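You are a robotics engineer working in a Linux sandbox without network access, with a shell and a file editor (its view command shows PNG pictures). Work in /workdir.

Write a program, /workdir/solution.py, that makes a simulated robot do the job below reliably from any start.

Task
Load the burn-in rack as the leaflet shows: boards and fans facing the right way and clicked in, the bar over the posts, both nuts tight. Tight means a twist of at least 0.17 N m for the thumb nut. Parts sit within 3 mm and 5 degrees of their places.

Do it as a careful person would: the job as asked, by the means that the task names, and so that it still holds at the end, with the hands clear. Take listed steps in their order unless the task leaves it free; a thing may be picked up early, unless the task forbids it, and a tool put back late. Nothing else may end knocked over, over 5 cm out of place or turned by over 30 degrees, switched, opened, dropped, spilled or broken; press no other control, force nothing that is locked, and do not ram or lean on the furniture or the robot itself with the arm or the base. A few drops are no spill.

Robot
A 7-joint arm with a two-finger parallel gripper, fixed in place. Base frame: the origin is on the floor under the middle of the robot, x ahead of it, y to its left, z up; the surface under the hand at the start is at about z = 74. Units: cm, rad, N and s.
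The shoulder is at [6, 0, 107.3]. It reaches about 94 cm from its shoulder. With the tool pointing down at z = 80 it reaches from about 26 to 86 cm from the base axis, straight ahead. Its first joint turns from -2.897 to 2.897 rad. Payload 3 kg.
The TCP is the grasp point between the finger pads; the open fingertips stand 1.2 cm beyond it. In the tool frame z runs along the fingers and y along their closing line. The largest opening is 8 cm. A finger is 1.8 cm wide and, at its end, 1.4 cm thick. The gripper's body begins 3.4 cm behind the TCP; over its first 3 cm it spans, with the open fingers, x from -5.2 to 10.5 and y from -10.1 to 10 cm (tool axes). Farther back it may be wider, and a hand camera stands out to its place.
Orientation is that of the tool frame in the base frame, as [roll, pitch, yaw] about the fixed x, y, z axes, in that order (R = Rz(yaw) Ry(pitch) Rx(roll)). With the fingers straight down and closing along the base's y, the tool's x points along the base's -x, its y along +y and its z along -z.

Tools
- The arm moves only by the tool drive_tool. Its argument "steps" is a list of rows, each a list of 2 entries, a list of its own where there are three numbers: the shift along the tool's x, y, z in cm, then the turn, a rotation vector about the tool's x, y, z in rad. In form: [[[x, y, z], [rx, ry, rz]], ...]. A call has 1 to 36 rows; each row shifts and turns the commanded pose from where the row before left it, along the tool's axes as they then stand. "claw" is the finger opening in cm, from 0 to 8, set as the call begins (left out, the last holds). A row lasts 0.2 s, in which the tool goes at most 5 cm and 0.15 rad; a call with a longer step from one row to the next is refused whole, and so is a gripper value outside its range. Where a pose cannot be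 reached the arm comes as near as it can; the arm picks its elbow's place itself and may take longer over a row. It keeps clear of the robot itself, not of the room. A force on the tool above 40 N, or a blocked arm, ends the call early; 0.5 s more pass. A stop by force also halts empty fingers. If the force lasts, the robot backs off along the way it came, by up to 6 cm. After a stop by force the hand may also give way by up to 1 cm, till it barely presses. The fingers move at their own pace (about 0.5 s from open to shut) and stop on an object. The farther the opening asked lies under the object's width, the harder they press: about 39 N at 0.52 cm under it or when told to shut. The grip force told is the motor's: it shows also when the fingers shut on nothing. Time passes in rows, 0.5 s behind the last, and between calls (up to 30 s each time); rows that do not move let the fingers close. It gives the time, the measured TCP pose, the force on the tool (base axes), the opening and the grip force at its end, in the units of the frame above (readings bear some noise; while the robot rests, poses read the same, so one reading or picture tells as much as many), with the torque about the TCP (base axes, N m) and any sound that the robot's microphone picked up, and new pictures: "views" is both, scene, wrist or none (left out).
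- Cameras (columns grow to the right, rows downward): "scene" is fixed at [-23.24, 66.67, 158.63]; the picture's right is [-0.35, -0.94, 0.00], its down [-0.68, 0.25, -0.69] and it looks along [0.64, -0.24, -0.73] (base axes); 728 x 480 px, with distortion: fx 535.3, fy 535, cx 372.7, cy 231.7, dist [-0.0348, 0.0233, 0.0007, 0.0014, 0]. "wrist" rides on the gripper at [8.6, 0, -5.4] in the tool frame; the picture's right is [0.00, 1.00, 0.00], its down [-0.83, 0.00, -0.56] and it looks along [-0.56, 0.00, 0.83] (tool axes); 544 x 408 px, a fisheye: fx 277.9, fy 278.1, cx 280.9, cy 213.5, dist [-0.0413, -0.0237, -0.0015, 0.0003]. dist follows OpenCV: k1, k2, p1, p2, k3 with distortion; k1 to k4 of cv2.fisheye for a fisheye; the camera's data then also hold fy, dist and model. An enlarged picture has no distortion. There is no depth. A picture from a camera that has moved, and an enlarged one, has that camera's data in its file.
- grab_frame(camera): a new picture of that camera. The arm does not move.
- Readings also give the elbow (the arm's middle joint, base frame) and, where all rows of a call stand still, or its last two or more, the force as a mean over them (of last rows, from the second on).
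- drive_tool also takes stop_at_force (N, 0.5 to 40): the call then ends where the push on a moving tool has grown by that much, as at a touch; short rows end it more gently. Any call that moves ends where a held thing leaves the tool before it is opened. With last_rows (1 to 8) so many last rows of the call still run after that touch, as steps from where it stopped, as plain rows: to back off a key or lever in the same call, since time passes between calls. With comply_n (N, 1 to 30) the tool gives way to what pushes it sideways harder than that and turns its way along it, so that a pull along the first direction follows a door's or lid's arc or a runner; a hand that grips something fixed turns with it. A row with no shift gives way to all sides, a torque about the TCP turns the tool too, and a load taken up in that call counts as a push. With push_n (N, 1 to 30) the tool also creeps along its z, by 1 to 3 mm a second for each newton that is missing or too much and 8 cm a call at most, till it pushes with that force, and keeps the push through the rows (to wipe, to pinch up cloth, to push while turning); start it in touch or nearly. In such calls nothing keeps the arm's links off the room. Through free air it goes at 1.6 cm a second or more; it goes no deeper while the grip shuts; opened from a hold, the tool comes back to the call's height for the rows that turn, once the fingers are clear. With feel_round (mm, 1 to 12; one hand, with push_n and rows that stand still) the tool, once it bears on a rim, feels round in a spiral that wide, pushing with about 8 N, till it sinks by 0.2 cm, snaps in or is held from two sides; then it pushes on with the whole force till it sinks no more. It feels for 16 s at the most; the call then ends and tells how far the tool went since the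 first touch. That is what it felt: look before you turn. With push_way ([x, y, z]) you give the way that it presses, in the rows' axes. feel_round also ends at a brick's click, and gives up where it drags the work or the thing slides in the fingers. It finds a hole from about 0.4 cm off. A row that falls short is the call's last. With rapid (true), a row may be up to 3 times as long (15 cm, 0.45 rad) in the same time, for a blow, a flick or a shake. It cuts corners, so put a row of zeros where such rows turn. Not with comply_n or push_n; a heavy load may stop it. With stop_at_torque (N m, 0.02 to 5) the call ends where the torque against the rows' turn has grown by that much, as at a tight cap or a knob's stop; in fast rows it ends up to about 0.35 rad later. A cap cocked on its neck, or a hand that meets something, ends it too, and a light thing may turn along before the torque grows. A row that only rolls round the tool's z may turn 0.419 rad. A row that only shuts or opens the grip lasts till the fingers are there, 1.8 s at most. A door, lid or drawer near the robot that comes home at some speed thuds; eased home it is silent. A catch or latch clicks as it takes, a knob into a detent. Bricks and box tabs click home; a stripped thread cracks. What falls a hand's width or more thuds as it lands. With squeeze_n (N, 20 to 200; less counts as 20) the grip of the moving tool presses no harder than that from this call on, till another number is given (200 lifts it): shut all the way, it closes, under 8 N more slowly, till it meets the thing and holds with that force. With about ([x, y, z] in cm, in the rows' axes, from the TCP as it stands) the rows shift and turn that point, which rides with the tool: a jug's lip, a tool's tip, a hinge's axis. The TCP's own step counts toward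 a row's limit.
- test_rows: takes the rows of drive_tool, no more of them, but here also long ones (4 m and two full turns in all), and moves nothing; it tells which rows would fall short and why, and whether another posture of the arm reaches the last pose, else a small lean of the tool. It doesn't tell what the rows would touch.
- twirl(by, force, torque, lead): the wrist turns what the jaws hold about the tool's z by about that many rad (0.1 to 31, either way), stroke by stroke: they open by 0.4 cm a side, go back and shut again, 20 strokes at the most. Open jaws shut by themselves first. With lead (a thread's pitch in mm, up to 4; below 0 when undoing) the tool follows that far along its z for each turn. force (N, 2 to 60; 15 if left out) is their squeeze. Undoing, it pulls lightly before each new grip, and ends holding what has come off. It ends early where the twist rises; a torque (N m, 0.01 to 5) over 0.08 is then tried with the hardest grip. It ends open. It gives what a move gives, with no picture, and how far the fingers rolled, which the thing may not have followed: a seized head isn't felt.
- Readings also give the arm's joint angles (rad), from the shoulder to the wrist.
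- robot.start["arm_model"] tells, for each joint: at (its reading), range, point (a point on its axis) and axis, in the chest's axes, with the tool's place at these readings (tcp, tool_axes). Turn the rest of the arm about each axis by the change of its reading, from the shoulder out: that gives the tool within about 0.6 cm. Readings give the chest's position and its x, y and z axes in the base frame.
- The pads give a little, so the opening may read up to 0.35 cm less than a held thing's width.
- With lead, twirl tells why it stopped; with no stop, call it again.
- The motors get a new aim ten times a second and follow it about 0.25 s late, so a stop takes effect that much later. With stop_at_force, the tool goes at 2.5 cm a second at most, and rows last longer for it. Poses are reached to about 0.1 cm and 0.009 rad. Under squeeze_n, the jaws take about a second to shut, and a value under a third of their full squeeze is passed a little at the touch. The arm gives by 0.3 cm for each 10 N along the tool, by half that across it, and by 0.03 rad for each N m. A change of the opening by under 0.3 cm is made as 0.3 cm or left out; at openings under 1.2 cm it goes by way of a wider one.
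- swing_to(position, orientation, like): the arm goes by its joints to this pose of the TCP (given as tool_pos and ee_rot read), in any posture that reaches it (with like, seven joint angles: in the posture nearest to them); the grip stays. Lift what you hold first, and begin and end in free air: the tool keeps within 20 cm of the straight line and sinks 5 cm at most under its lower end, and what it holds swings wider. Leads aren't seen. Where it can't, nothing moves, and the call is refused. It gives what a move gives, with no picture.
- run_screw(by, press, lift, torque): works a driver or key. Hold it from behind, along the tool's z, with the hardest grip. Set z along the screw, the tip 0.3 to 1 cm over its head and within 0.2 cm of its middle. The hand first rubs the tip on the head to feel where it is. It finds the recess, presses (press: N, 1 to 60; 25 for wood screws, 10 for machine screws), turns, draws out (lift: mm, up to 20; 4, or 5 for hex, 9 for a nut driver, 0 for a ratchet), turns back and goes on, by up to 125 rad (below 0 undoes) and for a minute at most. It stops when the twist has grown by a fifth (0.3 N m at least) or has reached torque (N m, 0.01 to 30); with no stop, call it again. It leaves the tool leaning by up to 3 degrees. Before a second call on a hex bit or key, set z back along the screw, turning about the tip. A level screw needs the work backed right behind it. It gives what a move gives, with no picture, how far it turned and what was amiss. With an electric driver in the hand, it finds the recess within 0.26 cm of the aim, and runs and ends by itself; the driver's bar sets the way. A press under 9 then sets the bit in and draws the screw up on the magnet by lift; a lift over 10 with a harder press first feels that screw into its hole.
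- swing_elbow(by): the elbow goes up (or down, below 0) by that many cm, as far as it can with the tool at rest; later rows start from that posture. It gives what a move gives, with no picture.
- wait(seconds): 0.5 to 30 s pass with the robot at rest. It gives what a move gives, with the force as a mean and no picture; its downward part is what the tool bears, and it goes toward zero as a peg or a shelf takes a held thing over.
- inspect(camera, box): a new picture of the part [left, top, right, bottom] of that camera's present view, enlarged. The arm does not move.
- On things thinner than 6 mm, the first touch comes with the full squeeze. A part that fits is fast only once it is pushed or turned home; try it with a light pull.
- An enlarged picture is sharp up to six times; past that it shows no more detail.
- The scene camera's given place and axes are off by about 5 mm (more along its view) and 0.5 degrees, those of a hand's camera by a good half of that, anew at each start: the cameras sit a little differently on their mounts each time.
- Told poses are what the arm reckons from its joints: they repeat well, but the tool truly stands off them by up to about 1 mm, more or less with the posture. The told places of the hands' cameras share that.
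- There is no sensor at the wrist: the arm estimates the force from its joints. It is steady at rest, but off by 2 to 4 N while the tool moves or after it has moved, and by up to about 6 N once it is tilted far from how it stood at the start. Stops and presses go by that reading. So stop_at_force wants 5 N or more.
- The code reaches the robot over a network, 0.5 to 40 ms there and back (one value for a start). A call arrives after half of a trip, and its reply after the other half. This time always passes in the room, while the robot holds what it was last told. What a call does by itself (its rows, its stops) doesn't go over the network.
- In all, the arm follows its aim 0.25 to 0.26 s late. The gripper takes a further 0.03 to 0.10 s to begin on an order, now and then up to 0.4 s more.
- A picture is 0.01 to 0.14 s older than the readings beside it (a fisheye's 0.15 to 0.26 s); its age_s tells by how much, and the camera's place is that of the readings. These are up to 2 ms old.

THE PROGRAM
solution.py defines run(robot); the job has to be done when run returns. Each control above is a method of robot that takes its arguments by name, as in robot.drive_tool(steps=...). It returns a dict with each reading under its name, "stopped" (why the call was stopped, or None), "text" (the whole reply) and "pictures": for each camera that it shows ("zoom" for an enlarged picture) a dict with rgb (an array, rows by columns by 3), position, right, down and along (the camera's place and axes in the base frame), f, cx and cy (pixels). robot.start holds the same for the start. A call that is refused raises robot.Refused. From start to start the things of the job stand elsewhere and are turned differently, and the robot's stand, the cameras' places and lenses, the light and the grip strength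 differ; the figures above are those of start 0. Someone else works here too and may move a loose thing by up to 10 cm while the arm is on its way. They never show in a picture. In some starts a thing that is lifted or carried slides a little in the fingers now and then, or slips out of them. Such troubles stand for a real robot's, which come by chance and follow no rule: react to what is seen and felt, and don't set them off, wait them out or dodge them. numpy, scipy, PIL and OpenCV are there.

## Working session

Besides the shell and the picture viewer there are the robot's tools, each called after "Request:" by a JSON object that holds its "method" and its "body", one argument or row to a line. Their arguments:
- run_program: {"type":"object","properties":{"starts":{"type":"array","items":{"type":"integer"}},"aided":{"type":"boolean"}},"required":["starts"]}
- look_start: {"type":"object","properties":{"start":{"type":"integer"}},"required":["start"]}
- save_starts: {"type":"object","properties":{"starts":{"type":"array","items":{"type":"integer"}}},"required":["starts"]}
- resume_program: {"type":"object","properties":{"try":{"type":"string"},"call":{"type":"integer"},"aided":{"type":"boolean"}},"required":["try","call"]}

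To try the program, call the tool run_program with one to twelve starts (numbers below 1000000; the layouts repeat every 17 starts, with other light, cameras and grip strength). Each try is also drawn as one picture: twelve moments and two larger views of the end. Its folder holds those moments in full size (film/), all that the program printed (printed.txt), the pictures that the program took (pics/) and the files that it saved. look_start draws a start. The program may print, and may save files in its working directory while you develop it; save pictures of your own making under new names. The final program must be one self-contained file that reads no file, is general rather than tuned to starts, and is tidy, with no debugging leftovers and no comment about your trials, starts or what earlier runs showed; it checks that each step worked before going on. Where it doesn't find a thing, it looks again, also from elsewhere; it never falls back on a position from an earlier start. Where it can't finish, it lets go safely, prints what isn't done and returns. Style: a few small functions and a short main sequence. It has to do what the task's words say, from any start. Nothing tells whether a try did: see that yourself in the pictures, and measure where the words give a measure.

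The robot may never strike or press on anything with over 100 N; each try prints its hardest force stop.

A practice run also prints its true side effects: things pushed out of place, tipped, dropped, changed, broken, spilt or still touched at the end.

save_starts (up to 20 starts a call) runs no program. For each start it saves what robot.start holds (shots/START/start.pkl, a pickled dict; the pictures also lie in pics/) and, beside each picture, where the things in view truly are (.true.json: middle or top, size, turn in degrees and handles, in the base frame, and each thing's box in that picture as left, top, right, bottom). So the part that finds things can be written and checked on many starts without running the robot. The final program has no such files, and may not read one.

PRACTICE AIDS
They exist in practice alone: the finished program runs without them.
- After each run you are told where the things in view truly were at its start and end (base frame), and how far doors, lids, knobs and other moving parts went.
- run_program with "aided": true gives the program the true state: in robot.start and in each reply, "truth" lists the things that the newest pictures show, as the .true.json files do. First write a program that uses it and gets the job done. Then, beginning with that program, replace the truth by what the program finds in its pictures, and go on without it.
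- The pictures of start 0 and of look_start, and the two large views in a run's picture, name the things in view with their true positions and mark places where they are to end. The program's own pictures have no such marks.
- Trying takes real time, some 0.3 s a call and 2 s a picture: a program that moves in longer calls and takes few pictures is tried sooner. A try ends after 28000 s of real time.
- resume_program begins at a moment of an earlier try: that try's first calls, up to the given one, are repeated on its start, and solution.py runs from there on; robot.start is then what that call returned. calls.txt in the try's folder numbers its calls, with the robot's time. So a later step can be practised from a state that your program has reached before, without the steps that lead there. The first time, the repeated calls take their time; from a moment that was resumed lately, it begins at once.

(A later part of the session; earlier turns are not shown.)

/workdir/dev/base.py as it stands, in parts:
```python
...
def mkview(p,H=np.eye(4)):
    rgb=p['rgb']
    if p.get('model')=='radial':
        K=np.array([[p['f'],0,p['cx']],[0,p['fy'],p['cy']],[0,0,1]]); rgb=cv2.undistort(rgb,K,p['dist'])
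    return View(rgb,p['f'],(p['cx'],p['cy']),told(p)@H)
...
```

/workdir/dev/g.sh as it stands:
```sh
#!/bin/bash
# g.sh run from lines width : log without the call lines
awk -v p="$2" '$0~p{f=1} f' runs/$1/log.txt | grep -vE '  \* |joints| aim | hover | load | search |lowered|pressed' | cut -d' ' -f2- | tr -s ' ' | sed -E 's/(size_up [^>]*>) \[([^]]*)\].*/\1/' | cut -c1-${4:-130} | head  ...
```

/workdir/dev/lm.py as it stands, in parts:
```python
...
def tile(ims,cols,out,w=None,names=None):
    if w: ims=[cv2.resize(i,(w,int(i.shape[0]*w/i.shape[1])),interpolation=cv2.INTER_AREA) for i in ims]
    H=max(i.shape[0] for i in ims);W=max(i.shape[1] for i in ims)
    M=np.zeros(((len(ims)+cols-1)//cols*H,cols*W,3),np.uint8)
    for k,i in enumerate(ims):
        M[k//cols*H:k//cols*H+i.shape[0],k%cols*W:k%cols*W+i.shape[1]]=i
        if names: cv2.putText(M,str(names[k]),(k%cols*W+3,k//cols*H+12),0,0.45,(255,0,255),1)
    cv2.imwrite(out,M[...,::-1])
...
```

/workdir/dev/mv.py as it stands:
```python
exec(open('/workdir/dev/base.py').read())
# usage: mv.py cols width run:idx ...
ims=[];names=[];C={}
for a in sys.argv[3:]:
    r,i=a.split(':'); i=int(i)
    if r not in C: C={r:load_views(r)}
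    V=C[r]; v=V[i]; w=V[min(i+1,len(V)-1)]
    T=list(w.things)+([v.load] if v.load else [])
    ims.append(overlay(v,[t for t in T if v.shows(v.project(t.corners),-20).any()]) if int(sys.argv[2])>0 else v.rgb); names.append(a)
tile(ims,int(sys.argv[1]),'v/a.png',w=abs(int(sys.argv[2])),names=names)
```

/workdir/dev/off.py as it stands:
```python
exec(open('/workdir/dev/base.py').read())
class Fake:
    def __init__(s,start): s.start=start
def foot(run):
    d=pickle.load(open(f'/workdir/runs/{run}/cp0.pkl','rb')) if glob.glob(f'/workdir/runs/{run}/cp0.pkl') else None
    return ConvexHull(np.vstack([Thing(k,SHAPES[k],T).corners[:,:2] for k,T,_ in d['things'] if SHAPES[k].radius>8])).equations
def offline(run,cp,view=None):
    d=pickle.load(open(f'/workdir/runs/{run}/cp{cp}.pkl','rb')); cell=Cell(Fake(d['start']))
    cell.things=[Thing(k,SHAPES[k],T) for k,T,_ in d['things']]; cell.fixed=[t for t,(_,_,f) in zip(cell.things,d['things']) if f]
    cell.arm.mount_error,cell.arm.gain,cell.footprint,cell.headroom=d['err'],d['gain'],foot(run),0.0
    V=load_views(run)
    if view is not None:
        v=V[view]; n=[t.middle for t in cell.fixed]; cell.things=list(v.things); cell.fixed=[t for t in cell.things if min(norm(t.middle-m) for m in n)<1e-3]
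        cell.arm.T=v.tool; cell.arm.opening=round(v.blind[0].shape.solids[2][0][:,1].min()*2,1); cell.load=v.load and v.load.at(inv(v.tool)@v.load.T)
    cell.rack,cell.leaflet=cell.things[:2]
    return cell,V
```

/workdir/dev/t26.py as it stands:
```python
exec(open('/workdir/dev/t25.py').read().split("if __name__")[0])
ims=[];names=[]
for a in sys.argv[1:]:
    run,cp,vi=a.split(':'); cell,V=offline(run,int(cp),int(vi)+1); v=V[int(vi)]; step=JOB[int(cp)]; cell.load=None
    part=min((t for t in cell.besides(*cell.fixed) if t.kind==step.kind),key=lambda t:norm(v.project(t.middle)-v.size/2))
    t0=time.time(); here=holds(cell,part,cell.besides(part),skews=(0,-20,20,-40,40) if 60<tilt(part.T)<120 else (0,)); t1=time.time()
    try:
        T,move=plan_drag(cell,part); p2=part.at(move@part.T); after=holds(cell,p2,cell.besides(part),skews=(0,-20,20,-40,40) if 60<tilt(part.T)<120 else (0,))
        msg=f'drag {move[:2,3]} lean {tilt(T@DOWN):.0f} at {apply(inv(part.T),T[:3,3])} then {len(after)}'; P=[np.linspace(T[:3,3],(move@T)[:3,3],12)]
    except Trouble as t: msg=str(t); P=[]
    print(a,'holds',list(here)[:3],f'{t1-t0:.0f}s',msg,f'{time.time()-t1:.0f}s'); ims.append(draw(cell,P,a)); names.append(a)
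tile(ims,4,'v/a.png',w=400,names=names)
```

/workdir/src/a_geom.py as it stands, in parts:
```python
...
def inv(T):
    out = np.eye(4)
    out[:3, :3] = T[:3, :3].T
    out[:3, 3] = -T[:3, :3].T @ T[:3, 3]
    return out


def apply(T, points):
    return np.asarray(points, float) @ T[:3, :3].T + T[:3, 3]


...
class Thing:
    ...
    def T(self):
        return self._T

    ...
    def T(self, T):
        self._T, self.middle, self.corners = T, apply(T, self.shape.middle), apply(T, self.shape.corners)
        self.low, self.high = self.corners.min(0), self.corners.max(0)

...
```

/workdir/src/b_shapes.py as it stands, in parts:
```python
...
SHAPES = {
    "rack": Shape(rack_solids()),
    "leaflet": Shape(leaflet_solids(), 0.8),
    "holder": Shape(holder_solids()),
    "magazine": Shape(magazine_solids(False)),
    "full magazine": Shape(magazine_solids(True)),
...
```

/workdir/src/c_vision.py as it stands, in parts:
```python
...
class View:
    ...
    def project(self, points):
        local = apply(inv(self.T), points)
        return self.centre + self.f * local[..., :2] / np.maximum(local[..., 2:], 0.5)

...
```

Request:
{"method": "run_program", "body": {
  "starts": [91,92,96,97,115,116,117,101,102,104,105,107]
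}}

```text
start 91: the program ran to its end; ended at 2772 s after 1265 calls; force stops 0; side effects: none; picture: runs/035_start91/film.png
truly, at the start (base frame, cm): card guide middle [45.1, 3.4, 76.1], turned -37.0 degrees; spacer sleeve middle [56.8, 24.0, 78.2], turned -49.0 degrees; card guide middle [61.1, 2.6, 76.1], turned 101.0 degrees; spacer sleeve middle [66.6, 12.6, 78.2], turned -49.0 degrees; hold-down bar middle [36.4, 22.5, 76.8], turned -35.0 degrees; burn-in board middle [14.9, 50.8, 79.4], turned -126.0 degrees; burn-in board middle [16.8, 53.5, 79.4], turned -126.0 degrees; burn-in board middle [18.7, 56.2, 79.4], turned -126.0 degrees; burn-in board middle [20.7, 58.9, 79.4], turned -126.0 degrees; burn-in board middle [22.6, 61.5, 79.4], turned -126.0 degrees; burn-in board middle [24.5, 64.2, 79.4], turned -126.0 degrees; cooling fan middle [64.1, 26.7, 78.2], turned -49.0 degrees; thumb nut middle [60.0, 20.3, 75.5], turned -49.0 degrees; cooling fan middle [70.4, 19.4, 78.2], turned -49.0 degrees; thumb nut middle [63.4, 16.3, 75.5], turned -49.0 degrees
truly, at the end (base frame, cm): card guide middle [34.6, 34.7, 77.5], turned 135.0 degrees; spacer sleeve middle [29.7, 47.3, 78.8], turned -37.0 degrees; card guide middle [39.3, 39.3, 77.5], turned -45.0 degrees; hold-down bar middle [38.5, 38.5, 85.1], turned 135.0 degrees; burn-in board middle [32.1, 41.9, 80.8], turned -45.0 degrees; burn-in board middle [34.2, 39.7, 80.8], turned -45.0 degrees; burn-in board middle [36.3, 37.6, 80.8], turned -45.0 degrees; burn-in board middle [38.5, 35.5, 80.8], turned -45.0 degrees; burn-in board middle [40.6, 33.4, 80.8], turned -45.0 degrees; burn-in board middle [42.7, 31.3, 80.8], turned -45.0 degrees; cooling fan middle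 [44.8, 38.8, 78.8], turned -45.0 degrees; thumb nut middle [47.3, 29.6, 83.8], turned -15.0 degrees; cooling fan middle [38.8, 44.8, 78.8], turned -45.0 degrees; thumb nut middle [29.6, 47.3, 83.8], turned 18.0 degrees; board holder middle [20.0, 58.0, 74.7], turned -36.0 degrees; leaflet middle [63.5, 52.4, 87.3], turned -47.0 degrees
The rack is loaded.

start 92: the program ran to its end; ended at 3404 s after 1490 calls; force stops 0; side effects: none; picture: runs/035_start92/film.png
truly, at the start (base frame, cm): card guide middle [68.1, 6.6, 76.1], turned -54.0 degrees; spacer sleeve middle [59.7, 31.3, 78.2], turned -53.0 degrees; card guide middle [46.4, 29.1, 76.1], turned -35.0 degrees; spacer sleeve middle [68.7, 19.3, 78.2], turned -53.0 degrees; hold-down bar middle [38.7, 26.7, 76.8], turned -49.0 degrees; burn-in board middle [23.4, 58.0, 79.4], turned -117.0 degrees; burn-in board middle [24.9, 61.0, 79.4], turned -117.0 degrees; burn-in board middle [26.4, 63.9, 79.4], turned -117.0 degrees; burn-in board middle [27.9, 66.8, 79.4], turned -117.0 degrees; burn-in board middle [29.4, 69.8, 79.4], turned -117.0 degrees; burn-in board middle [31.0, 72.7, 79.4], turned -117.0 degrees; cooling fan middle [67.2, 33.5, 78.2], turned -53.0 degrees; thumb nut middle [64.4, 28.5, 75.5], turned 77.0 degrees; cooling fan middle [72.9, 25.8, 78.2], turned -53.0 degrees; thumb nut middle [65.8, 23.2, 75.5], turned -53.0 degrees
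truly, at the end (base frame, cm): card guide middle [46.4, 46.4, 77.5], turned -45.0 degrees; spacer sleeve middle [36.7, 54.3, 78.8], turned -38.0 degrees; card guide middle [41.7, 41.7, 77.5], turned 135.0 degrees; spacer sleeve middle [54.4, 36.7, 78.8], turned 47.0 degrees; hold-down bar middle [45.6, 45.5, 85.1], turned -45.0 degrees; burn-in board middle [39.2, 48.9, 80.8], turned -45.0 degrees; burn-in board middle [41.3, 46.8, 80.8], turned -45.0 degrees; burn-in board middle [43.4, 44.7, 80.8], turned -45.0 degrees; burn-in board middle [45.5, 42.6, 80.8], turned -45.0 degrees; burn-in board middle [47.7, 40.4, 80.8], turned -45.0 degrees; burn-in board middle [49.8, 38.3, 80.8], turned -45.0 degrees; cooling fan middle [51.8, 45.9, 78.8], turned -45.0 degrees; thumb nut middle [36.7, 54.4, 83.8], turned 114.0 degrees; cooling fan middle [45.9, 51.8, 78.8], turned -45.0 degrees; thumb nut middle [54.4, 36.7, 83.8], turned -40.0 degrees; leaflet middle [66.9, 68.7, 87.3], turned -46.0 degrees
The rack is loaded.

start 96: the program ran to its end; ended at 2540 s after 1162 calls; force stops 0; side effects: none; picture: runs/035_start96/film.png
truly, at the start (base frame, cm): card guide middle [57.5, 1.7, 76.1], turned -48.0 degrees; spacer sleeve middle [69.6, 20.1, 78.2], turned -52.0 degrees; card guide middle [63.4, 8.5, 76.1], turned 113.0 degrees; spacer sleeve middle [78.9, 8.3, 78.2], turned -52.0 degrees; hold-down bar middle [38.9, 23.6, 76.8], turned -53.0 degrees; burn-in board middle [30.8, 47.3, 79.4], turned -131.0 degrees; burn-in board middle [32.9, 49.8, 79.4], turned -131.0 degrees; burn-in board middle [35.1, 52.3, 79.4], turned -131.0 degrees; burn-in board middle [37.2, 54.8, 79.4], turned -131.0 degrees; burn-in board middle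 [39.4, 57.3, 79.4], turned -131.0 degrees; burn-in board middle [41.5, 59.8, 79.4], turned -131.0 degrees; cooling fan middle [77.0, 22.5, 78.2], turned -52.0 degrees; thumb nut middle [72.7, 16.2, 75.5], turned -52.0 degrees; cooling fan middle [83.0, 14.9, 78.2], turned -52.0 degrees; thumb nut middle [75.9, 12.1, 75.5], turned -52.0 degrees; board holder middle [36.5, 53.9, 74.7], turned -41.0 degrees
truly, at the end (base frame, cm): card guide middle [49.9, 35.7, 77.5], turned -45.0 degrees; spacer sleeve middle [57.9, 26.0, 78.8], turned -97.0 degrees; card guide middle [45.3, 31.1, 77.5], turned 135.0 degrees; spacer sleeve middle [40.2, 43.7, 78.8], turned -5.0 degrees; hold-down bar middle [49.1, 35.0, 85.1], turned 135.0 degrees; burn-in board middle [42.7, 38.3, 80.8], turned -45.0 degrees; burn-in board middle [44.8, 36.2, 80.8], turned -45.0 degrees; burn-in board middle [47.0, 34.1, 80.8], turned -45.0 degrees; burn-in board middle [49.1, 32.0, 80.8], turned -45.0 degrees; burn-in board middle [51.2, 29.8, 80.8], turned -46.0 degrees; burn-in board middle [53.3, 27.7, 80.8], turned -45.0 degrees; cooling fan middle [55.4, 35.3, 78.8], turned -45.0 degrees; thumb nut middle [57.9, 26.1, 83.8], turned -8.0 degrees; cooling fan middle [49.4, 41.2, 78.8], turned -45.0 degrees; thumb nut middle [40.2, 43.8, 83.8], turned -167.0 degrees; leaflet middle [66.1, 60.6, 87.3], turned -39.0 degrees
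The rack is loaded.

start 97: the program ran to its end; ended at 5355 s after 1965 calls; force stops 0; side effects: none; picture: runs/035_start97/film.png
truly, at the start (base frame, cm): card guide middle [53.9, -28.9, 76.1], turned -33.0 degrees; spacer sleeve middle [68.4, -16.5, 78.2], turned -74.0 degrees; card guide middle [58.6, -7.4, 76.1], turned -77.0 degrees; spacer sleeve middle [72.6, -31.0, 78.2], turned -74.0 degrees; hold-down bar middle [52.2, -5.5, 76.8], turned -93.0 degrees; burn-in board middle [63.2, 26.6, 79.4], turned 172.0 degrees; burn-in board middle [66.5, 26.1, 79.4], turned 172.0 degrees; burn-in board middle [69.7, 25.7, 79.4], turned 172.0 degrees; burn-in board middle [73.0, 25.2, 79.4], turned 172.0 degrees; burn-in board middle [76.3, 24.7, 79.4], turned 172.0 degrees; burn-in board middle [79.5, 24.2, 79.4], turned 172.0 degrees; cooling fan middle [76.2, -17.1, 78.2], turned -74.0 degrees; thumb nut middle [71.3, -22.1, 75.5], turned -112.0 degrees; cooling fan middle [78.8, -26.3, 78.2], turned -74.0 degrees; thumb nut middle [68.3, -36.3, 74.7], turned -37.0 degrees
truly, at the end (base frame, cm): card guide middle [70.6, 5.0, 77.5], turned -90.0 degrees; spacer sleeve middle [69.4, 17.5, 78.8], turned -51.0 degrees; card guide middle [64.0, 5.0, 77.5], turned 90.0 degrees; spacer sleeve middle [69.4, -7.5, 78.8], turned -41.0 degrees; hold-down bar middle [69.4, 4.9, 85.1], turned 90.0 degrees; burn-in board middle [67.3, 8.9, 80.8], turned -90.0 degrees; burn-in board middle [67.3, 5.9, 80.8], turned -90.0 degrees; burn-in board middle [67.3, 2.9, 80.8], turned -90.0 degrees; burn-in board middle [67.3, -0.1, 80.8], turned -90.0 degrees; burn-in board middle [73.8, -11.2, 75.9], turned -90.0 degrees; burn-in board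 middle [67.3, 11.9, 80.8], turned -90.0 degrees; cooling fan middle [74.1, 0.8, 78.8], turned -90.0 degrees; thumb nut middle [69.4, -7.5, 83.8], turned -121.0 degrees; cooling fan middle [74.1, 9.2, 78.8], turned -90.0 degrees; thumb nut middle [69.4, 17.5, 83.8], turned -24.0 degrees; leaflet middle [97.3, 10.7, 87.3], turned -86.0 degrees
failed 7 board
The rack is loaded.

start 115: the program ran to its end; ended at 2832 s after 1279 calls; force stops 0; side effects: none; picture: runs/035_start115/film.png
truly, at the start (base frame, cm): card guide middle [63.4, 4.8, 76.1], turned -45.0 degrees; spacer sleeve middle [75.5, 25.1, 78.2], turned -37.0 degrees; card guide middle [72.9, 14.9, 76.1], turned -38.0 degrees; spacer sleeve middle [87.5, 16.1, 78.2], turned -37.0 degrees; hold-down bar middle [48.7, 31.9, 76.8], turned -57.0 degrees; burn-in board middle [34.4, 56.5, 79.4], turned -109.0 degrees; burn-in board middle [35.5, 59.6, 79.4], turned -109.0 degrees; burn-in board middle [36.5, 62.8, 79.4], turned -109.0 degrees; burn-in board middle [37.6, 65.9, 79.4], turned -109.0 degrees; burn-in board middle [38.6, 69.0, 79.4], turned -109.0 degrees; burn-in board middle [39.7, 72.2, 79.4], turned -109.0 degrees; cooling fan middle [82.0, 29.3, 78.2], turned -37.0 degrees; thumb nut middle [68.8, 28.2, 74.7], turned 62.0 degrees; cooling fan middle [89.7, 23.6, 78.2], turned -37.0 degrees; thumb nut middle [83.6, 19.0, 75.5], turned -37.0 degrees; board holder middle [37.2, 64.8, 74.7], turned -19.0 degrees
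truly, at the end (base frame, cm): card guide middle [57.0, 42.8, 77.5], turned -45.0 degrees; spacer sleeve middle [65.0, 33.2, 78.8], turned 72.0 degrees; card guide middle [52.3, 38.2, 77.5], turned 135.0 degrees; spacer sleeve middle [47.3, 50.9, 78.8], turned -81.0 degrees; hold-down bar middle [56.2, 42.0, 85.1], turned 135.0 degrees; burn-in board middle [49.8, 45.4, 80.8], turned -45.0 degrees; burn-in board middle [51.9, 43.3, 80.8], turned -45.0 degrees; burn-in board middle [54.0, 41.1, 80.8], turned -45.0 degrees; burn-in board middle [56.1, 39.0, 80.8], turned -45.0 degrees; burn-in board middle [58.3, 36.9, 80.8], turned -45.0 degrees; burn-in board middle [60.4, 34.8, 80.8], turned -45.0 degrees; cooling fan middle [62.4, 42.3, 78.8], turned -45.0 degrees; thumb nut middle [65.0, 33.1, 83.8], turned 67.0 degrees; cooling fan middle [56.5, 48.3, 78.8], turned -45.0 degrees; thumb nut middle [47.3, 50.8, 83.8], turned -37.0 degrees; leaflet middle [83.3, 54.5, 87.3], turned -49.0 degrees
The rack is loaded.

start 116: the program ran to its end; ended at 4249 s after 1835 calls; force stops 0; side effects: none; picture: runs/035_start116/film.png
truly, at the start (base frame, cm): card guide middle [75.6, 18.5, 76.1], turned 128.0 degrees; spacer sleeve middle [72.1, 32.1, 78.2], turned -45.0 degrees; card guide middle [58.9, 23.2, 76.1], turned 138.0 degrees; spacer sleeve middle [82.8, 21.5, 78.2], turned -45.0 degrees; hold-down bar middle [30.8, 38.8, 76.8], turned -50.0 degrees; burn-in board middle [29.4, 55.7, 79.4], turned -105.0 degrees; burn-in board middle [30.2, 58.9, 79.4], turned -105.0 degrees; burn-in board middle [31.1, 62.1, 79.4], turned -105.0 degrees; burn-in board middle [31.9, 65.3, 79.4], turned -105.0 degrees; burn-in board middle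 [32.8, 68.5, 79.4], turned -105.0 degrees; burn-in board middle [33.6, 71.7, 79.4], turned -105.0 degrees; cooling fan middle [79.2, 35.4, 78.2], turned -45.0 degrees; thumb nut middle [75.6, 28.6, 75.5], turned -45.0 degrees; cooling fan middle [86.0, 28.6, 78.2], turned -45.0 degrees; thumb nut middle [85.8, 19.9, 74.9], turned -54.0 degrees
truly, at the end (base frame, cm): card guide middle [48.8, 41.7, 77.5], turned 135.0 degrees; spacer sleeve middle [61.5, 36.7, 78.8], turned 81.0 degrees; card guide middle [53.5, 46.4, 77.5], turned -45.0 degrees; spacer sleeve middle [43.8, 54.3, 78.8], turned -5.0 degrees; hold-down bar middle [52.7, 45.5, 85.1], turned -45.0 degrees; burn-in board middle [46.3, 48.9, 80.8], turned -45.0 degrees; burn-in board middle [48.4, 46.8, 80.8], turned -45.0 degrees; burn-in board middle [50.5, 44.7, 80.8], turned -45.0 degrees; burn-in board middle [52.6, 42.6, 80.8], turned -45.0 degrees; burn-in board middle [54.7, 40.4, 80.8], turned -45.0 degrees; burn-in board middle [56.9, 38.3, 80.8], turned -45.0 degrees; cooling fan middle [53.0, 51.8, 78.8], turned -45.0 degrees; thumb nut middle [61.5, 36.7, 83.8], turned -43.0 degrees; cooling fan middle [58.9, 45.9, 78.8], turned -45.0 degrees; thumb nut middle [43.8, 54.4, 83.8], turned 47.0 degrees; board holder middle [31.5, 64.1, 74.7], turned -15.0 degrees
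The rack is loaded.

start 117: the program ran to its end; ended at 4221 s after 1789 calls; force stops 1, the hardest at 40 N; side effects: none; picture: runs/035_start117/film.png
truly, at the start (base frame, cm): card guide middle [52.3, 16.9, 76.1], turned 149.0 degrees; spacer sleeve middle [65.2, 33.5, 78.2], turned -55.0 degrees; card guide middle [55.1, 24.1, 76.1], turned -58.0 degrees; spacer sleeve middle [73.8, 21.2, 78.2], turned -55.0 degrees; hold-down bar middle [38.2, 42.1, 76.8], turned -38.0 degrees; burn-in board middle [20.4, 61.9, 79.4], turned -141.0 degrees; burn-in board middle [23.0, 64.0, 79.4], turned -141.0 degrees; burn-in board middle [25.6, 66.1, 79.4], turned -141.0 degrees; burn-in board middle [28.1, 68.1, 79.4], turned -141.0 degrees; burn-in board middle [30.7, 70.2, 79.4], turned -141.0 degrees; burn-in board middle [33.3, 72.3, 79.4], turned -141.0 degrees; cooling fan middle [70.5, 42.3, 75.8], turned -134.0 degrees; thumb nut middle [60.4, 37.3, 75.0], turned -111.0 degrees; cooling fan middle [78.2, 27.6, 78.2], turned -55.0 degrees; thumb nut middle [71.0, 25.2, 75.5], turned -55.0 degrees; board holder middle [27.2, 67.4, 74.7], turned -51.0 degrees
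truly, at the end (base frame, cm): card guide middle [49.9, 49.9, 77.5], turned -45.0 degrees; spacer sleeve middle [40.3, 57.9, 78.8], turned -82.0 degrees; card guide middle [45.3, 45.3, 77.5], turned 135.0 degrees; spacer sleeve middle [57.9, 40.2, 78.8], turned -52.0 degrees; hold-down bar middle [49.1, 49.0, 85.1], turned 135.0 degrees; burn-in board middle [42.7, 52.5, 80.8], turned -45.0 degrees; burn-in board middle [44.8, 50.4, 80.8], turned -45.0 degrees; burn-in board middle [46.9, 48.2, 80.8], turned -45.0 degrees; burn-in board middle [49.1, 46.1, 80.8], turned -45.0 degrees; burn-in board middle [51.2, 44.0, 80.8], turned -45.0 degrees; burn-in board middle [53.3, 41.9, 80.8], turned -45.0 degrees; cooling fan middle [49.4, 55.4, 78.8], turned -45.0 degrees; thumb nut middle [57.9, 40.2, 83.8], turned -177.0 degrees; cooling fan middle [55.4, 49.4, 78.8], turned -45.0 degrees; thumb nut middle [40.2, 57.9, 83.8], turned 94.0 degrees; leaflet middle [58.3, 76.5, 87.3], turned -58.0 degrees
The rack is loaded.

start 101: the program ran to its end; ended at 3460 s after 1522 calls; force stops 0; side effects: none; picture: runs/035_start101/film.png
truly, at the start (base frame, cm): card guide middle [56.0, 16.8, 76.1], turned 138.0 degrees; spacer sleeve middle [59.3, 35.4, 78.2], turned -53.0 degrees; card guide middle [59.3, 20.9, 76.1], turned -41.0 degrees; spacer sleeve middle [68.4, 23.4, 78.2], turned -53.0 degrees; hold-down bar middle [33.3, 36.3, 76.8], turned -40.0 degrees; burn-in board middle [14.9, 71.7, 79.4], turned -166.0 degrees; burn-in board middle [18.1, 72.5, 79.4], turned -166.0 degrees; burn-in board middle [21.3, 73.3, 79.4], turned -166.0 degrees; burn-in board middle [24.5, 74.1, 79.4], turned -166.0 degrees; burn-in board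 middle [27.7, 74.9, 79.4], turned -166.0 degrees; burn-in board middle [30.9, 75.7, 79.4], turned -166.0 degrees; cooling fan middle [60.3, 55.3, 75.2], turned -116.0 degrees; thumb nut middle [62.6, 36.5, 75.5], turned -64.0 degrees; cooling fan middle [72.6, 30.0, 78.2], turned -53.0 degrees; thumb nut middle [65.4, 27.3, 75.5], turned -53.0 degrees
truly, at the end (base frame, cm): card guide middle [46.4, 53.4, 77.5], turned -45.0 degrees; spacer sleeve middle [36.7, 61.4, 78.8], turned -52.0 degrees; card guide middle [41.8, 48.8, 77.5], turned 135.0 degrees; spacer sleeve middle [54.4, 43.8, 78.8], turned 79.0 degrees; hold-down bar middle [45.5, 52.6, 85.1], turned -45.0 degrees; burn-in board middle [39.2, 56.0, 80.8], turned -45.0 degrees; burn-in board middle [41.3, 53.9, 80.8], turned -45.0 degrees; burn-in board middle [43.4, 51.8, 80.8], turned -45.0 degrees; burn-in board middle [45.5, 49.6, 80.8], turned -45.0 degrees; burn-in board middle [47.7, 47.5, 80.8], turned -45.0 degrees; burn-in board middle [49.8, 45.4, 80.8], turned -45.0 degrees; cooling fan middle [45.9, 58.9, 78.8], turned -45.0 degrees; thumb nut middle [54.4, 43.8, 83.8], turned 3.0 degrees; cooling fan middle [51.8, 53.0, 78.8], turned -45.0 degrees; thumb nut middle [36.7, 61.4, 83.8], turned -52.0 degrees; board holder middle [23.3, 73.8, 74.7], turned -76.0 degrees
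The rack is loaded.

start 102: the program ran to its end; ended at 3972 s after 1656 calls; force stops 0; side effects: none; picture: runs/035_start102/film.png
truly, at the start (base frame, cm): card guide middle [58.5, 14.9, 76.1], turned -45.0 degrees; spacer sleeve middle [58.1, 37.1, 78.2], turned -45.0 degrees; card guide middle [59.9, 22.2, 76.1], turned 131.0 degrees; spacer sleeve middle [68.7, 26.5, 78.2], turned -45.0 degrees; hold-down bar middle [36.9, 44.2, 76.8], turned -49.0 degrees; burn-in board middle [18.5, 71.6, 79.4], turned -160.0 degrees; burn-in board middle [21.6, 72.8, 79.4], turned -160.0 degrees; burn-in board middle [24.7, 73.9, 79.4], turned -160.0 degrees; burn-in board middle [27.8, 75.0, 79.4], turned -160.0 degrees; burn-in board middle [30.9, 76.1, 79.4], turned -160.0 degrees; burn-in board middle [34.0, 77.3, 79.4], turned -160.0 degrees; cooling fan middle [65.1, 40.4, 78.2], turned -45.0 degrees; thumb nut middle [63.5, 34.3, 75.5], turned 62.0 degrees; cooling fan middle [72.0, 33.6, 78.2], turned -45.0 degrees; thumb nut middle [82.7, 28.8, 74.7], turned -121.0 degrees
truly, at the end (base frame, cm): card guide middle [46.4, 53.4, 77.5], turned -45.0 degrees; spacer sleeve middle [36.8, 61.4, 78.8], turned 6.0 degrees; card guide middle [41.8, 48.8, 77.5], turned 135.0 degrees; spacer sleeve middle [54.3, 43.7, 78.8], turned -7.0 degrees; hold-down bar middle [45.5, 52.7, 85.1], turned 135.0 degrees; burn-in board middle [39.2, 56.0, 80.8], turned -45.0 degrees; burn-in board middle [41.3, 53.9, 80.8], turned -45.0 degrees; burn-in board middle [43.4, 51.8, 80.8], turned -45.0 degrees; burn-in board middle [45.5, 49.6, 80.8], turned -45.0 degrees; burn-in board middle [47.7, 47.5, 80.8], turned -45.0 degrees; burn-in board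 middle [42.1, 72.0, 74.7], turned 143.0 degrees; cooling fan middle [51.8, 53.0, 78.8], turned -45.0 degrees; thumb nut middle [54.4, 43.8, 83.8], turned 15.0 degrees; cooling fan middle [45.9, 58.9, 78.8], turned -45.0 degrees; thumb nut middle [36.7, 61.4, 83.8], turned -116.0 degrees; board holder middle [26.6, 74.4, 74.7], turned -70.0 degrees
failed 7 board
The rack is loaded.

start 104: the program ran to its end; ended at 1962 s after 656 calls; force stops 0; side effects: none; picture: runs/035_start104/film.png
truly, at the start (base frame, cm): card guide middle [73.4, 28.2, 76.1], turned 116.0 degrees; spacer sleeve middle [54.7, 20.3, 78.2], turned -49.0 degrees; card guide middle [51.2, 10.3, 76.1], turned 150.0 degrees; spacer sleeve middle [64.5, 9.0, 78.2], turned -49.0 degrees; hold-down bar middle [36.1, 31.7, 76.8], turned -53.0 degrees; burn-in board middle [15.7, 51.3, 79.4], turned -123.0 degrees; burn-in board middle [17.6, 54.0, 79.4], turned -123.0 degrees; burn-in board middle [19.4, 56.8, 79.4], turned -123.0 degrees; burn-in board middle [21.2, 59.5, 79.4], turned -123.0 degrees; burn-in board middle [23.0, 62.3, 79.4], turned -123.0 degrees; burn-in board middle [24.8, 65.1, 79.4], turned -123.0 degrees; cooling fan middle [62.0, 23.0, 78.2], turned -49.0 degrees; thumb nut middle [58.7, 18.4, 75.5], turned 150.0 degrees; cooling fan middle [68.3, 15.8, 78.2], turned -49.0 degrees; thumb nut middle [60.4, 13.3, 75.5], turned 7.0 degrees; leaflet middle [55.6, 65.0, 87.3], turned -65.0 degrees
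truly, at the end (base frame, cm): card guide middle [22.1, 44.0, 75.4], turned -138.0 degrees; spacer sleeve middle [54.7, 20.3, 78.2], turned -49.0 degrees; card guide middle [42.9, 42.8, 77.5], turned -45.0 degrees; spacer sleeve middle [64.5, 9.0, 78.2], turned -49.0 degrees; hold-down bar middle [35.3, 31.0, 76.8], turned -48.0 degrees; burn-in board middle [15.7, 51.3, 79.4], turned -123.0 degrees; burn-in board middle [17.6, 54.0, 79.4], turned -123.0 degrees; burn-in board middle [19.4, 56.8, 79.4], turned -123.0 degrees; burn-in board middle [21.2, 59.5, 79.4], turned -123.0 degrees; burn-in board middle [23.0, 62.3, 79.4], turned -123.0 degrees; burn-in board middle [24.8, 65.1, 79.4], turned -123.0 degrees; cooling fan middle [62.0, 23.0, 78.2], turned -49.0 degrees; thumb nut middle [58.7, 18.4, 75.5], turned 150.0 degrees; cooling fan middle [68.3, 15.8, 78.2], turned -49.0 degrees; thumb nut middle [60.4, 13.3, 75.5], turned 7.0 degrees; board holder middle [20.5, 58.6, 74.7], turned -33.0 degrees
failed 1 guide
Not done: guide, board, board, board, board, board, board, fan, fan, sleeve, sleeve, bar, nut, nut (injected; the hand finds no way to take a guide; the guide cannot be turned upright).

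start 105: the program ran to its end; ended at 2598 s after 1186 calls; force stops 0; side effects: none; picture: runs/035_start105/film.png
truly, at the start (base frame, cm): card guide middle [54.1, 4.6, 76.1], turned 126.0 degrees; spacer sleeve middle [50.1, 23.0, 78.2], turned -50.0 degrees; card guide middle [69.7, 35.4, 76.1], turned -67.0 degrees; spacer sleeve middle [59.8, 11.5, 78.2], turned -50.0 degrees; hold-down bar middle [29.4, 30.1, 76.8], turned -54.0 degrees; burn-in board middle [10.6, 47.5, 79.4], turned -102.0 degrees; burn-in board middle [11.3, 50.7, 79.4], turned -102.0 degrees; burn-in board middle [11.9, 54.0, 79.4], turned -102.0 degrees; burn-in board middle [12.6, 57.2, 79.4], turned -102.0 degrees; burn-in board middle [13.3, 60.4, 79.4], turned -102.0 degrees; burn-in board middle [14.0, 63.6, 79.4], turned -102.0 degrees; cooling fan middle [57.5, 25.6, 78.2], turned -50.0 degrees; thumb nut middle [54.5, 21.4, 75.5], turned 4.0 degrees; cooling fan middle [63.6, 18.2, 78.2], turned -50.0 degrees; thumb nut middle [77.1, 16.5, 74.7], turned 48.0 degrees; board holder middle [12.4, 56.0, 74.7], turned -12.0 degrees
truly, at the end (base frame, cm): card guide middle [39.3, 39.3, 77.5], turned -45.0 degrees; spacer sleeve middle [29.6, 47.3, 78.8], turned -36.0 degrees; card guide middle [34.7, 34.6, 77.5], turned 135.0 degrees; spacer sleeve middle [47.3, 29.7, 78.8], turned 51.0 degrees; hold-down bar middle [38.5, 38.5, 85.1], turned 135.0 degrees; burn-in board middle [32.1, 41.9, 80.8], turned -45.0 degrees; burn-in board middle [34.2, 39.7, 80.8], turned -45.0 degrees; burn-in board middle [36.3, 37.6, 80.8], turned -45.0 degrees; burn-in board middle [38.5, 35.5, 80.8], turned -45.0 degrees; burn-in board middle [40.6, 33.4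, 80.8], turned -45.0 degrees; burn-in board middle [42.7, 31.2, 80.8], turned -45.0 degrees; cooling fan middle [44.8, 38.8, 78.8], turned -45.0 degrees; thumb nut middle [47.3, 29.6, 83.8], turned 78.0 degrees; cooling fan middle [38.8, 44.8, 78.8], turned -45.0 degrees; thumb nut middle [29.6, 47.3, 83.8], turned 59.0 degrees; leaflet middle [46.9, 64.4, 87.3], turned -28.0 degrees
The rack is loaded.

start 107: the program ran to its end; ended at 3034 s after 1357 calls; force stops 0; side effects: none; picture: runs/035_start107/film.png
truly, at the start (base frame, cm): card guide middle [58.1, 18.5, 76.1], turned -35.0 degrees; spacer sleeve middle [66.4, 28.4, 78.2], turned -24.0 degrees; card guide middle [59.8, 36.4, 76.1], turned -135.0 degrees; spacer sleeve middle [80.1, 22.1, 78.2], turned -24.0 degrees; hold-down bar middle [41.1, 41.7, 76.8], turned -40.0 degrees; burn-in board middle [25.3, 55.2, 79.4], turned -110.0 degrees; burn-in board middle [26.5, 58.3, 79.4], turned -110.0 degrees; burn-in board middle [27.6, 61.4, 79.4], turned -110.0 degrees; burn-in board middle [28.8, 64.5, 79.4], turned -110.0 degrees; burn-in board middle [29.9, 67.6, 79.4], turned -110.0 degrees; burn-in board middle [31.0, 70.7, 79.4], turned -110.0 degrees; cooling fan middle [71.9, 33.9, 78.2], turned -24.0 degrees; thumb nut middle [70.9, 26.3, 75.5], turned -24.0 degrees; cooling fan middle [80.7, 29.9, 78.2], turned -24.0 degrees; thumb nut middle [76.2, 26.2, 75.5], turned 77.0 degrees
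truly, at the end (base frame, cm): card guide middle [49.9, 49.9, 77.5], turned -45.0 degrees; spacer sleeve middle [57.9, 40.2, 78.8], turned 52.0 degrees; card guide middle [45.3, 45.3, 77.5], turned 135.0 degrees; spacer sleeve middle [40.2, 57.9, 78.8], turned -9.0 degrees; hold-down bar middle [49.1, 49.0, 85.1], turned 135.0 degrees; burn-in board middle [42.7, 52.5, 80.8], turned -45.0 degrees; burn-in board middle [44.8, 50.3, 80.8], turned -45.0 degrees; burn-in board middle [47.0, 48.2, 80.8], turned -45.0 degrees; burn-in board middle [49.1, 46.1, 80.8], turned -45.0 degrees; burn-in board middle [51.2, 44.0, 80.8], turned -45.0 degrees; burn-in board middle [53.3, 41.9, 80.8], turned -45.0 degrees; cooling fan middle [55.4, 49.4, 78.8], turned -45.0 degrees; thumb nut middle [40.2, 57.9, 83.8], turned -16.0 degrees; cooling fan middle [49.4, 55.4, 78.8], turned -45.0 degrees; thumb nut middle [57.9, 40.2, 83.8], turned 140.0 degrees; leaflet middle [77.8, 63.6, 87.3], turned -41.0 degrees
The rack is loaded.
```

```bash
cd /workdir; echo inj $(cat runs/035_*/log.txt | grep -c INJECT) nat $(cat runs/035_*/log.txt | grep -c "TROUBLE a part has slipped"); dev/g.sh 035_start104 "===== guide 1" 40 125 | grep -v surveyed | head -24
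```

```text
inj 59 nat 13
c131 v32 ===== guide 1
c138 v34 size_up guide<[73.37 28.33 76.06] yaw -63.7 tilt 0.1>
c138 v34 plan guide (0, -1, 0) 0 True <[38.14 38.37 75.36] r[ 0.02 -0. -44.96]> lean 0.05 0.02
c158 v36 INJECT guide at [-0.03 -3.2 7.02]
c158 v36 TROUBLE injected
c177 v41 size_up guide<[36.37 36.44 75.75] yaw -47.1 tilt 123.3>
c177 v41 drag <[39.72 34.35 78.79] r[ 0. 180. 0.]> [ 13.63 -20.44 -0. ]
c202 v44 shifted bar<[36.05 31.8 76.75] yaw 127.6 tilt 0.4> bar<[35.77 31.56 76.85] yaw 129.4 tilt 0.4> 0.62
c218 v48 size_up guide<[36.69 35.48 75.63] yaw -47.2 tilt 116.4>
c218 v48 drag <[38.91 35.05 78.61] r[ 0. 180. 0.]> [ 3.31 -3.48 -0. ]
c240 v51 gone board<[17.5 54.11 79.35] yaw -123.4 tilt 4.5> 0.00
c271 v59 size_up guide<[36.53 35.38 75.38] yaw -46.3 tilt 109.8>
c271 v59 drag <[38.84 35.09 78.22] r[ 0. 180. 0.]> [-2.53 2.62 -0. ]
c293 v62 shifted bar<[35.77 31.56 76.85] yaw 129.4 tilt 0.4> bar<[35.44 31.31 76.82] yaw 131.3 tilt 0.2> 0.77
c309 v66 size_up guide<[34.03 37.85 75.32] yaw -45.8 tilt 110.2>
c309 v66 drag <[36.34 37.58 78.18] r[ 0. 180. 0.]> [ 5.97 -5.85 -0. ]
c330 v69 gone board<[17.5 54.2 79.39] yaw -122.3 tilt 3.4> 0.00
c359 v77 size_up guide<[39.49 32.02 74.62] yaw -44.8 tilt 91.6>
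c359 v77 TROUBLE the hand finds no way to take a guide
c371 v81 size_up guide<[39.48 31.97 75.23] yaw -45.0 tilt 108.8>
c371 v81 drag <[41.81 31.76 78.07] r[-46.59 173.87 0. ]> [-9.48 10.03 -0. ]
c401 v86 size_up guide<[29.85 41.62 74.9 ] yaw 134.9 tilt 96.4>
c401 v86 plan guide (9, 1, -45) 0 False None lean 6.40 False
c421 v88 TROUBLE the guide cannot be turned upright
```

```bash
cd /workdir && for r in 97 102; do dev/g.sh 035_start$r "===== board 7" 200 110 | awk '/===== fan/{exit} {print}' | grep -vE "size_up" | cut -d' ' -f2- | awk '{k=$0; sub(/^v[0-9]+ /,"",k); if(k!=p) print; p=k}' | head -14; echo; done; grep -h "INJECT" runs/035_start97/log.txt runs/035_start102/log.txt | grep board | cut -d' ' -f2-
```

```text
v170 ===== board 7
v172 plan board (0, -1, 0) 0 True <[67.52 -2.61 76.2 ] r[ 0.04 -0.01 -90.28]> lean 3.65 0.04
v174 INJECT board at [ 8.54 2.49 11.44]
v174 TROUBLE injected
v177 surveyed [board<[45.06 -4.32 78.6 ] yaw -3.2 tilt 0.2>] missing []
v184 surveyed [board<[ 74.67 -11.72 74.49] yaw 85.3 tilt 87.8>] missing []
v188 TROUBLE the hand finds no way to take a board
v193 surveyed [board<[ 74.08 -11.2 74.83] yaw 88.3 tilt 93.3>] missing []
v197 TROUBLE the hand finds no way to take a board
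v202 surveyed [board<[ 45.91 -12.24 78.61] yaw -0.8 tilt 0.2>] missing []
v209 surveyed [board<[40.44 3.89 77.18] yaw -148.3 tilt 125.1>] missing []
v216 surveyed [board<[22.61 33.06 78.58] yaw -139.9 tilt 0.8>] missing []
v223 surveyed [board<[38.78 4.05 74.92] yaw -50.5 tilt 91.7>] missing []
v223 TROUBLE a board was not found

v104 ===== board 7
v106 plan board (2, -1, -15) 0 True <[49.23 45.7 76.19] r[ 0.02 -0.03 -45.05]> lean 18.52 14.99
v108 INJECT board at [-12.57 13.09 6.81]
v108 TROUBLE injected
v111 surveyed [board<[46.12 72.53 74.61] yaw -75.5 tilt 89.4>] missing []
v113 drag <[45.24 69.66 76.11] r[-166.49 -44.61 -29.36]> [-2.08 5.48 -0. ]
v116 surveyed [board<[43.88 77.96 74.73] yaw -120.0 tilt 89.2>] missing []
v118 drag <[43.06 75.08 76.11] r[-166.49 -44.61 -29.36]> [ 2.1 -5.94 -0. ]
v121 surveyed [board<[45.83 72.1 74.67] yaw -146.2 tilt 89.1>] missing []
v125 drag <[45.05 69.22 76.16] r[-166.49 -44.61 -29.36]> [ 0.18 3.89 -0. ]
v128 surveyed [board<[46.03 75.9 74.74] yaw -86.3 tilt 89.5>] missing []
v132 drag <[45.27 73.03 76.12] r[-166.49 -44.61 -29.36]> [-4.04 -3.91 -0. ]
v135 surveyed [board<[42. 72.13 74.49] yaw -51.5 tilt 88.7>] missing []
v137 drag <[41.86 72.53 76.12] r[-166.49 -44.61 -29.36]> [ 2.03 1.89 -0. ]

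c936 v174 INJECT board at [ 8.54  2.49 11.44]
c585 v108 INJECT board at [-12.57  13.09   6.81]
```

```bash
cd /workdir && python dev/mv.py 4 +400 035_start104:38 035_start104:85 035_start104:90 035_start104:100 035_start97:185 035_start97:187 035_start102:111 035_start102:135 | tail -1;  dev/g.sh 035_start104 " c421 " 40 125 | grep -vE "surveyed|gone" | head -14;  dev/g.sh 035_start102 " v137 drag" 200 110 | awk '/===== fan/{exit} {print}' | grep -vE "size_up|surveyed" | cut -d' ' -f2- | tail -7
```

```text
c421 v88 TROUBLE the guide cannot be turned upright
c421 v88 sidestep [1. 0.] 0.38
c434 v90 size_up guide<[22.14 44.17 75.45] yaw 46.0 tilt 90.5>
c434 v90 plan guide (14, -1, 7) 0 False None lean 1.90 False
c451 v92 TROUBLE the guide cannot be turned upright
c463 v94 size_up guide<[21.99 44.09 75.43] yaw 45.3 tilt 90.1>
c463 v94 plan guide (14, -1, 7) 0 False None lean 1.98 False
c479 v96 TROUBLE the guide cannot be turned upright
c491 v98 size_up guide<[22.01 44.06 75.44] yaw 44.6 tilt 90.1>
c491 v98 plan guide (14, 1, -7) 0 False None lean 1.94 False
c507 v100 TROUBLE the guide cannot be turned upright
c519 v102 size_up guide<[21.88 43.97 75.44] yaw 43.8 tilt 90.1>
c519 v102 plan guide (14, 1, -7) 0 False None lean 1.86 False
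c539 v104 TROUBLE the guide cannot be turned upright
v166 drag <[42.43 73.05 76.12] r[-166.49 -44.61 -29.36]> [ 2.21 -1.94 -0. ]
v171 drag <[45.21 69.08 76.11] r[-41.55 155.05 7.33]> [ 0.19 4. -0. ]
v176 drag <[45.56 72.86 76.1 ] r[-41.55 155.05 7.33]> [-4.17 -3.78 -0. ]
v181 drag <[41.92 72.51 76.1 ] r[-166.49 -44.61 -29.36]> [ 1.94 1.91 -0. ]
v186 drag <[42.52 73.15 76.19] r[-166.49 -44.61 -29.36]> [ 2.11 -2.04 -0. ]
v191 drag <[44.66 71.21 76.14] r[-166.49 -44.61 -29.36]> [-3.99 -0.15 -0. ]
v194 FAILED 7 board injected
```

View /workdir/v/a.png

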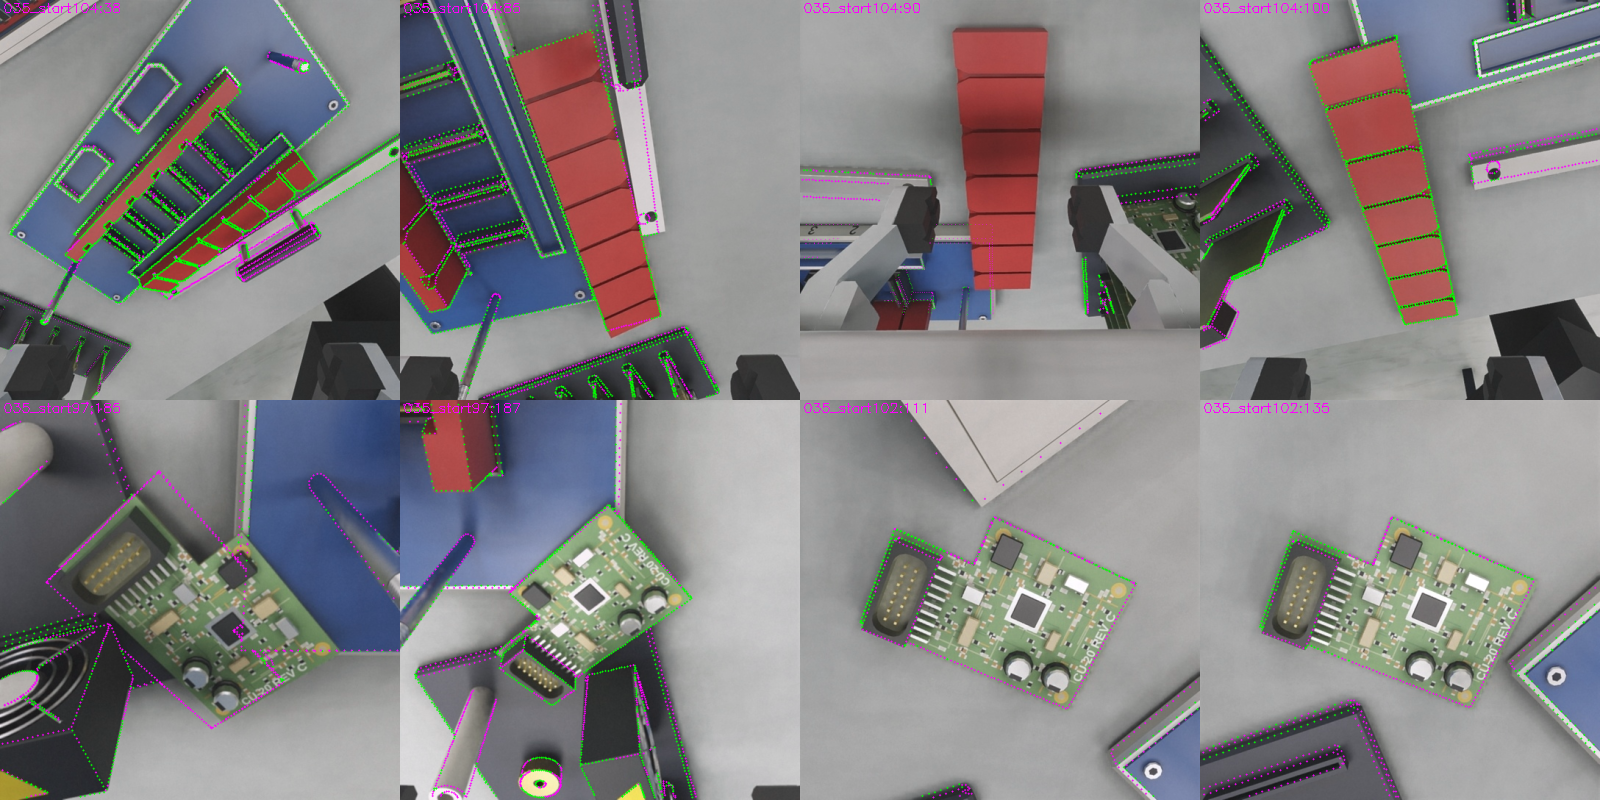

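```bash
cd /workdir && cat dev/t32.py; sed -n 1,14p dev/t25.py | cut -c1-220; python dev/t26.py 035_start104:1:89 035_start102:7:111 035_start102:7:135 035_start97:7:186 2>&1 | cut -c1-200
```

```text
exec(open('/workdir/dev/off.py').read())
# plan replays: run:cp:view  (the part as known just after that view)
for a in sys.argv[1:]:
    run,cp,vi=a.split(':'); cell,V=offline(run,int(cp),int(vi)); step=JOB[int(cp)]; cell.load=None; v=V[int(vi)-1]
    part=min((t for t in cell.besides(*cell.fixed) if t.kind==step.kind),key=lambda t:norm(v.project(t.middle)-v.size/2))
    for _ in range(4):
        t0=time.time(); g,place,final=plan(cell,part,cell.rack.T@step.seat,step.run+step.entry+2,0 if step.run else 25)
        print(a,ps(part.T),'->',g and g.name,place is not None and ps(place),final,place is not None and round(peril(cell,part.at(place)),1),f'{time.time()-t0:.0f}s',flush=True)
        if final or place is None: break
        part.T=place; part.T=settled(part,[]).T if tilt(place)<30 else place
exec(open('/workdir/dev/off.py').read())
# low ways: t25 run step...
def draw(cell,paths,name):
    R=Relief(cell.things,cell.rack.middle); im=cv2.cvtColor(np.uint8(255-np.clip((R.heights.reshape(600,600)-74)*18+(R.heights.reshape(600,600)>74.1)*30,0,220)),cv2.COLOR_GRAY2RGB)
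    g=np.mgrid[:600,:600].reshape(2,-1).T*.3+R.corner; im[(abs(cell.overhang(g))<.2).reshape(600,600)]=(0,160,255)
    im=cv2.resize(im,None,fx=2,fy=2,interpolation=cv2.INTER_NEAREST)
    for P in paths:
        for p in P: 
            q=(p[:2]-R.corner)/.15; h=np.clip((p[2]-74)/13,0,1); cv2.circle(im,(int(q[1]),int(q[0])),3,(int(255*h),int(200*(1-h)),0),-1)
    return im[300:900,300:900][::-1,::-1].copy()
if __name__=='__main__':
    ims=[];names=[]
    for a in sys.argv[1:]:
        run,i=a.split(':'); i=int(i); cell,V=offline(run,i); step=JOB[i]
035_start104:1:89 holds [(8, -1, 45), (8, 1, -45), (14, -1, 0)] 3s the hand finds no way to take a guide 3s
035_start102:7:111 holds [] 1s drag [-4.12 -0.53] lean 20 at [ 1.98 -1.    3.32] then 0 3s
035_start102:7:135 holds [] 0s drag [2.   1.87] lean 20 at [ 1.98 -0.34  4.99] then 0 4s
035_start97:7:186 holds [] 2s the hand finds no way to take a board 3s
```

View /workdir/v/a.png

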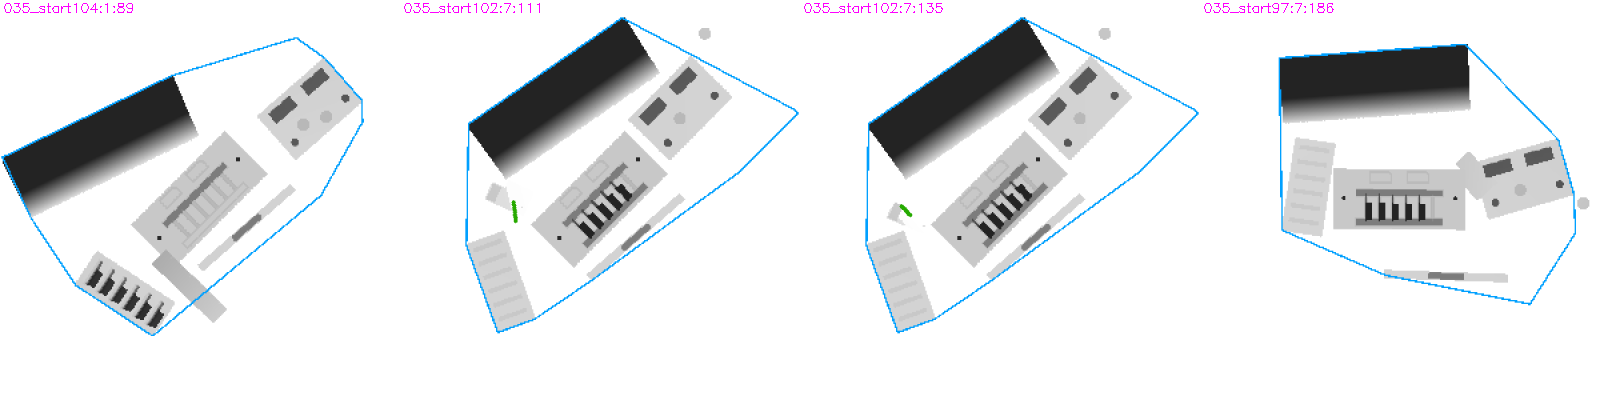

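```bash
cd /workdir && cat > /tmp/t6.py <<'E'
exec(open('/workdir/dev/off.py').read())
ims=[];names=[]
for L in range(17):
    run=[r.split('/')[-1] for r in sorted(glob.glob('runs/03[1345]_start*')) if int(r.split('start')[1])%17==L and glob.glob(r+'/cp0.pkl')][-1]
    d=pickle.load(open(f'runs/{run}/cp0.pkl','rb')); TT=[Thing(k,SHAPES[k],T) for k,T,_ in d['things']]; R=TT[0].T
    v=mkview(d['start']['pictures']['scene']); g=np.mgrid[45:-30:-.25,-60:60:.25,0:1].reshape(3,-1).T[:,[1,0,2]]
    px=np.float32(v.project(apply(R,g))).reshape(300,480,2); im=cv2.remap(v.rgb,px[...,0],px[...,1],cv2.INTER_LINEAR)
    P=apply(inv(R),np.vstack([t.corners for t in TT if t.shape.radius>8]))[:,:2]; q=lambda p:np.int32(np.c_[(p[:,0]+60)*4,(45-p[:,1])*4])
    cv2.polylines(im,[q(P[ConvexHull(P).vertices])],True,(0,160,255)); lo,hi=P.min(0),P.max(0); cv2.polylines(im,[q(np.array([lo,(lo[0],hi[1]),hi,(hi[0],lo[1])]))],True,(255,0,0))
    ims.append(im); names.append(str(L))
tile(ims,4,'v/a.png',w=480,names=names)
E
python /tmp/t6.py
```

```text
(no output)
```

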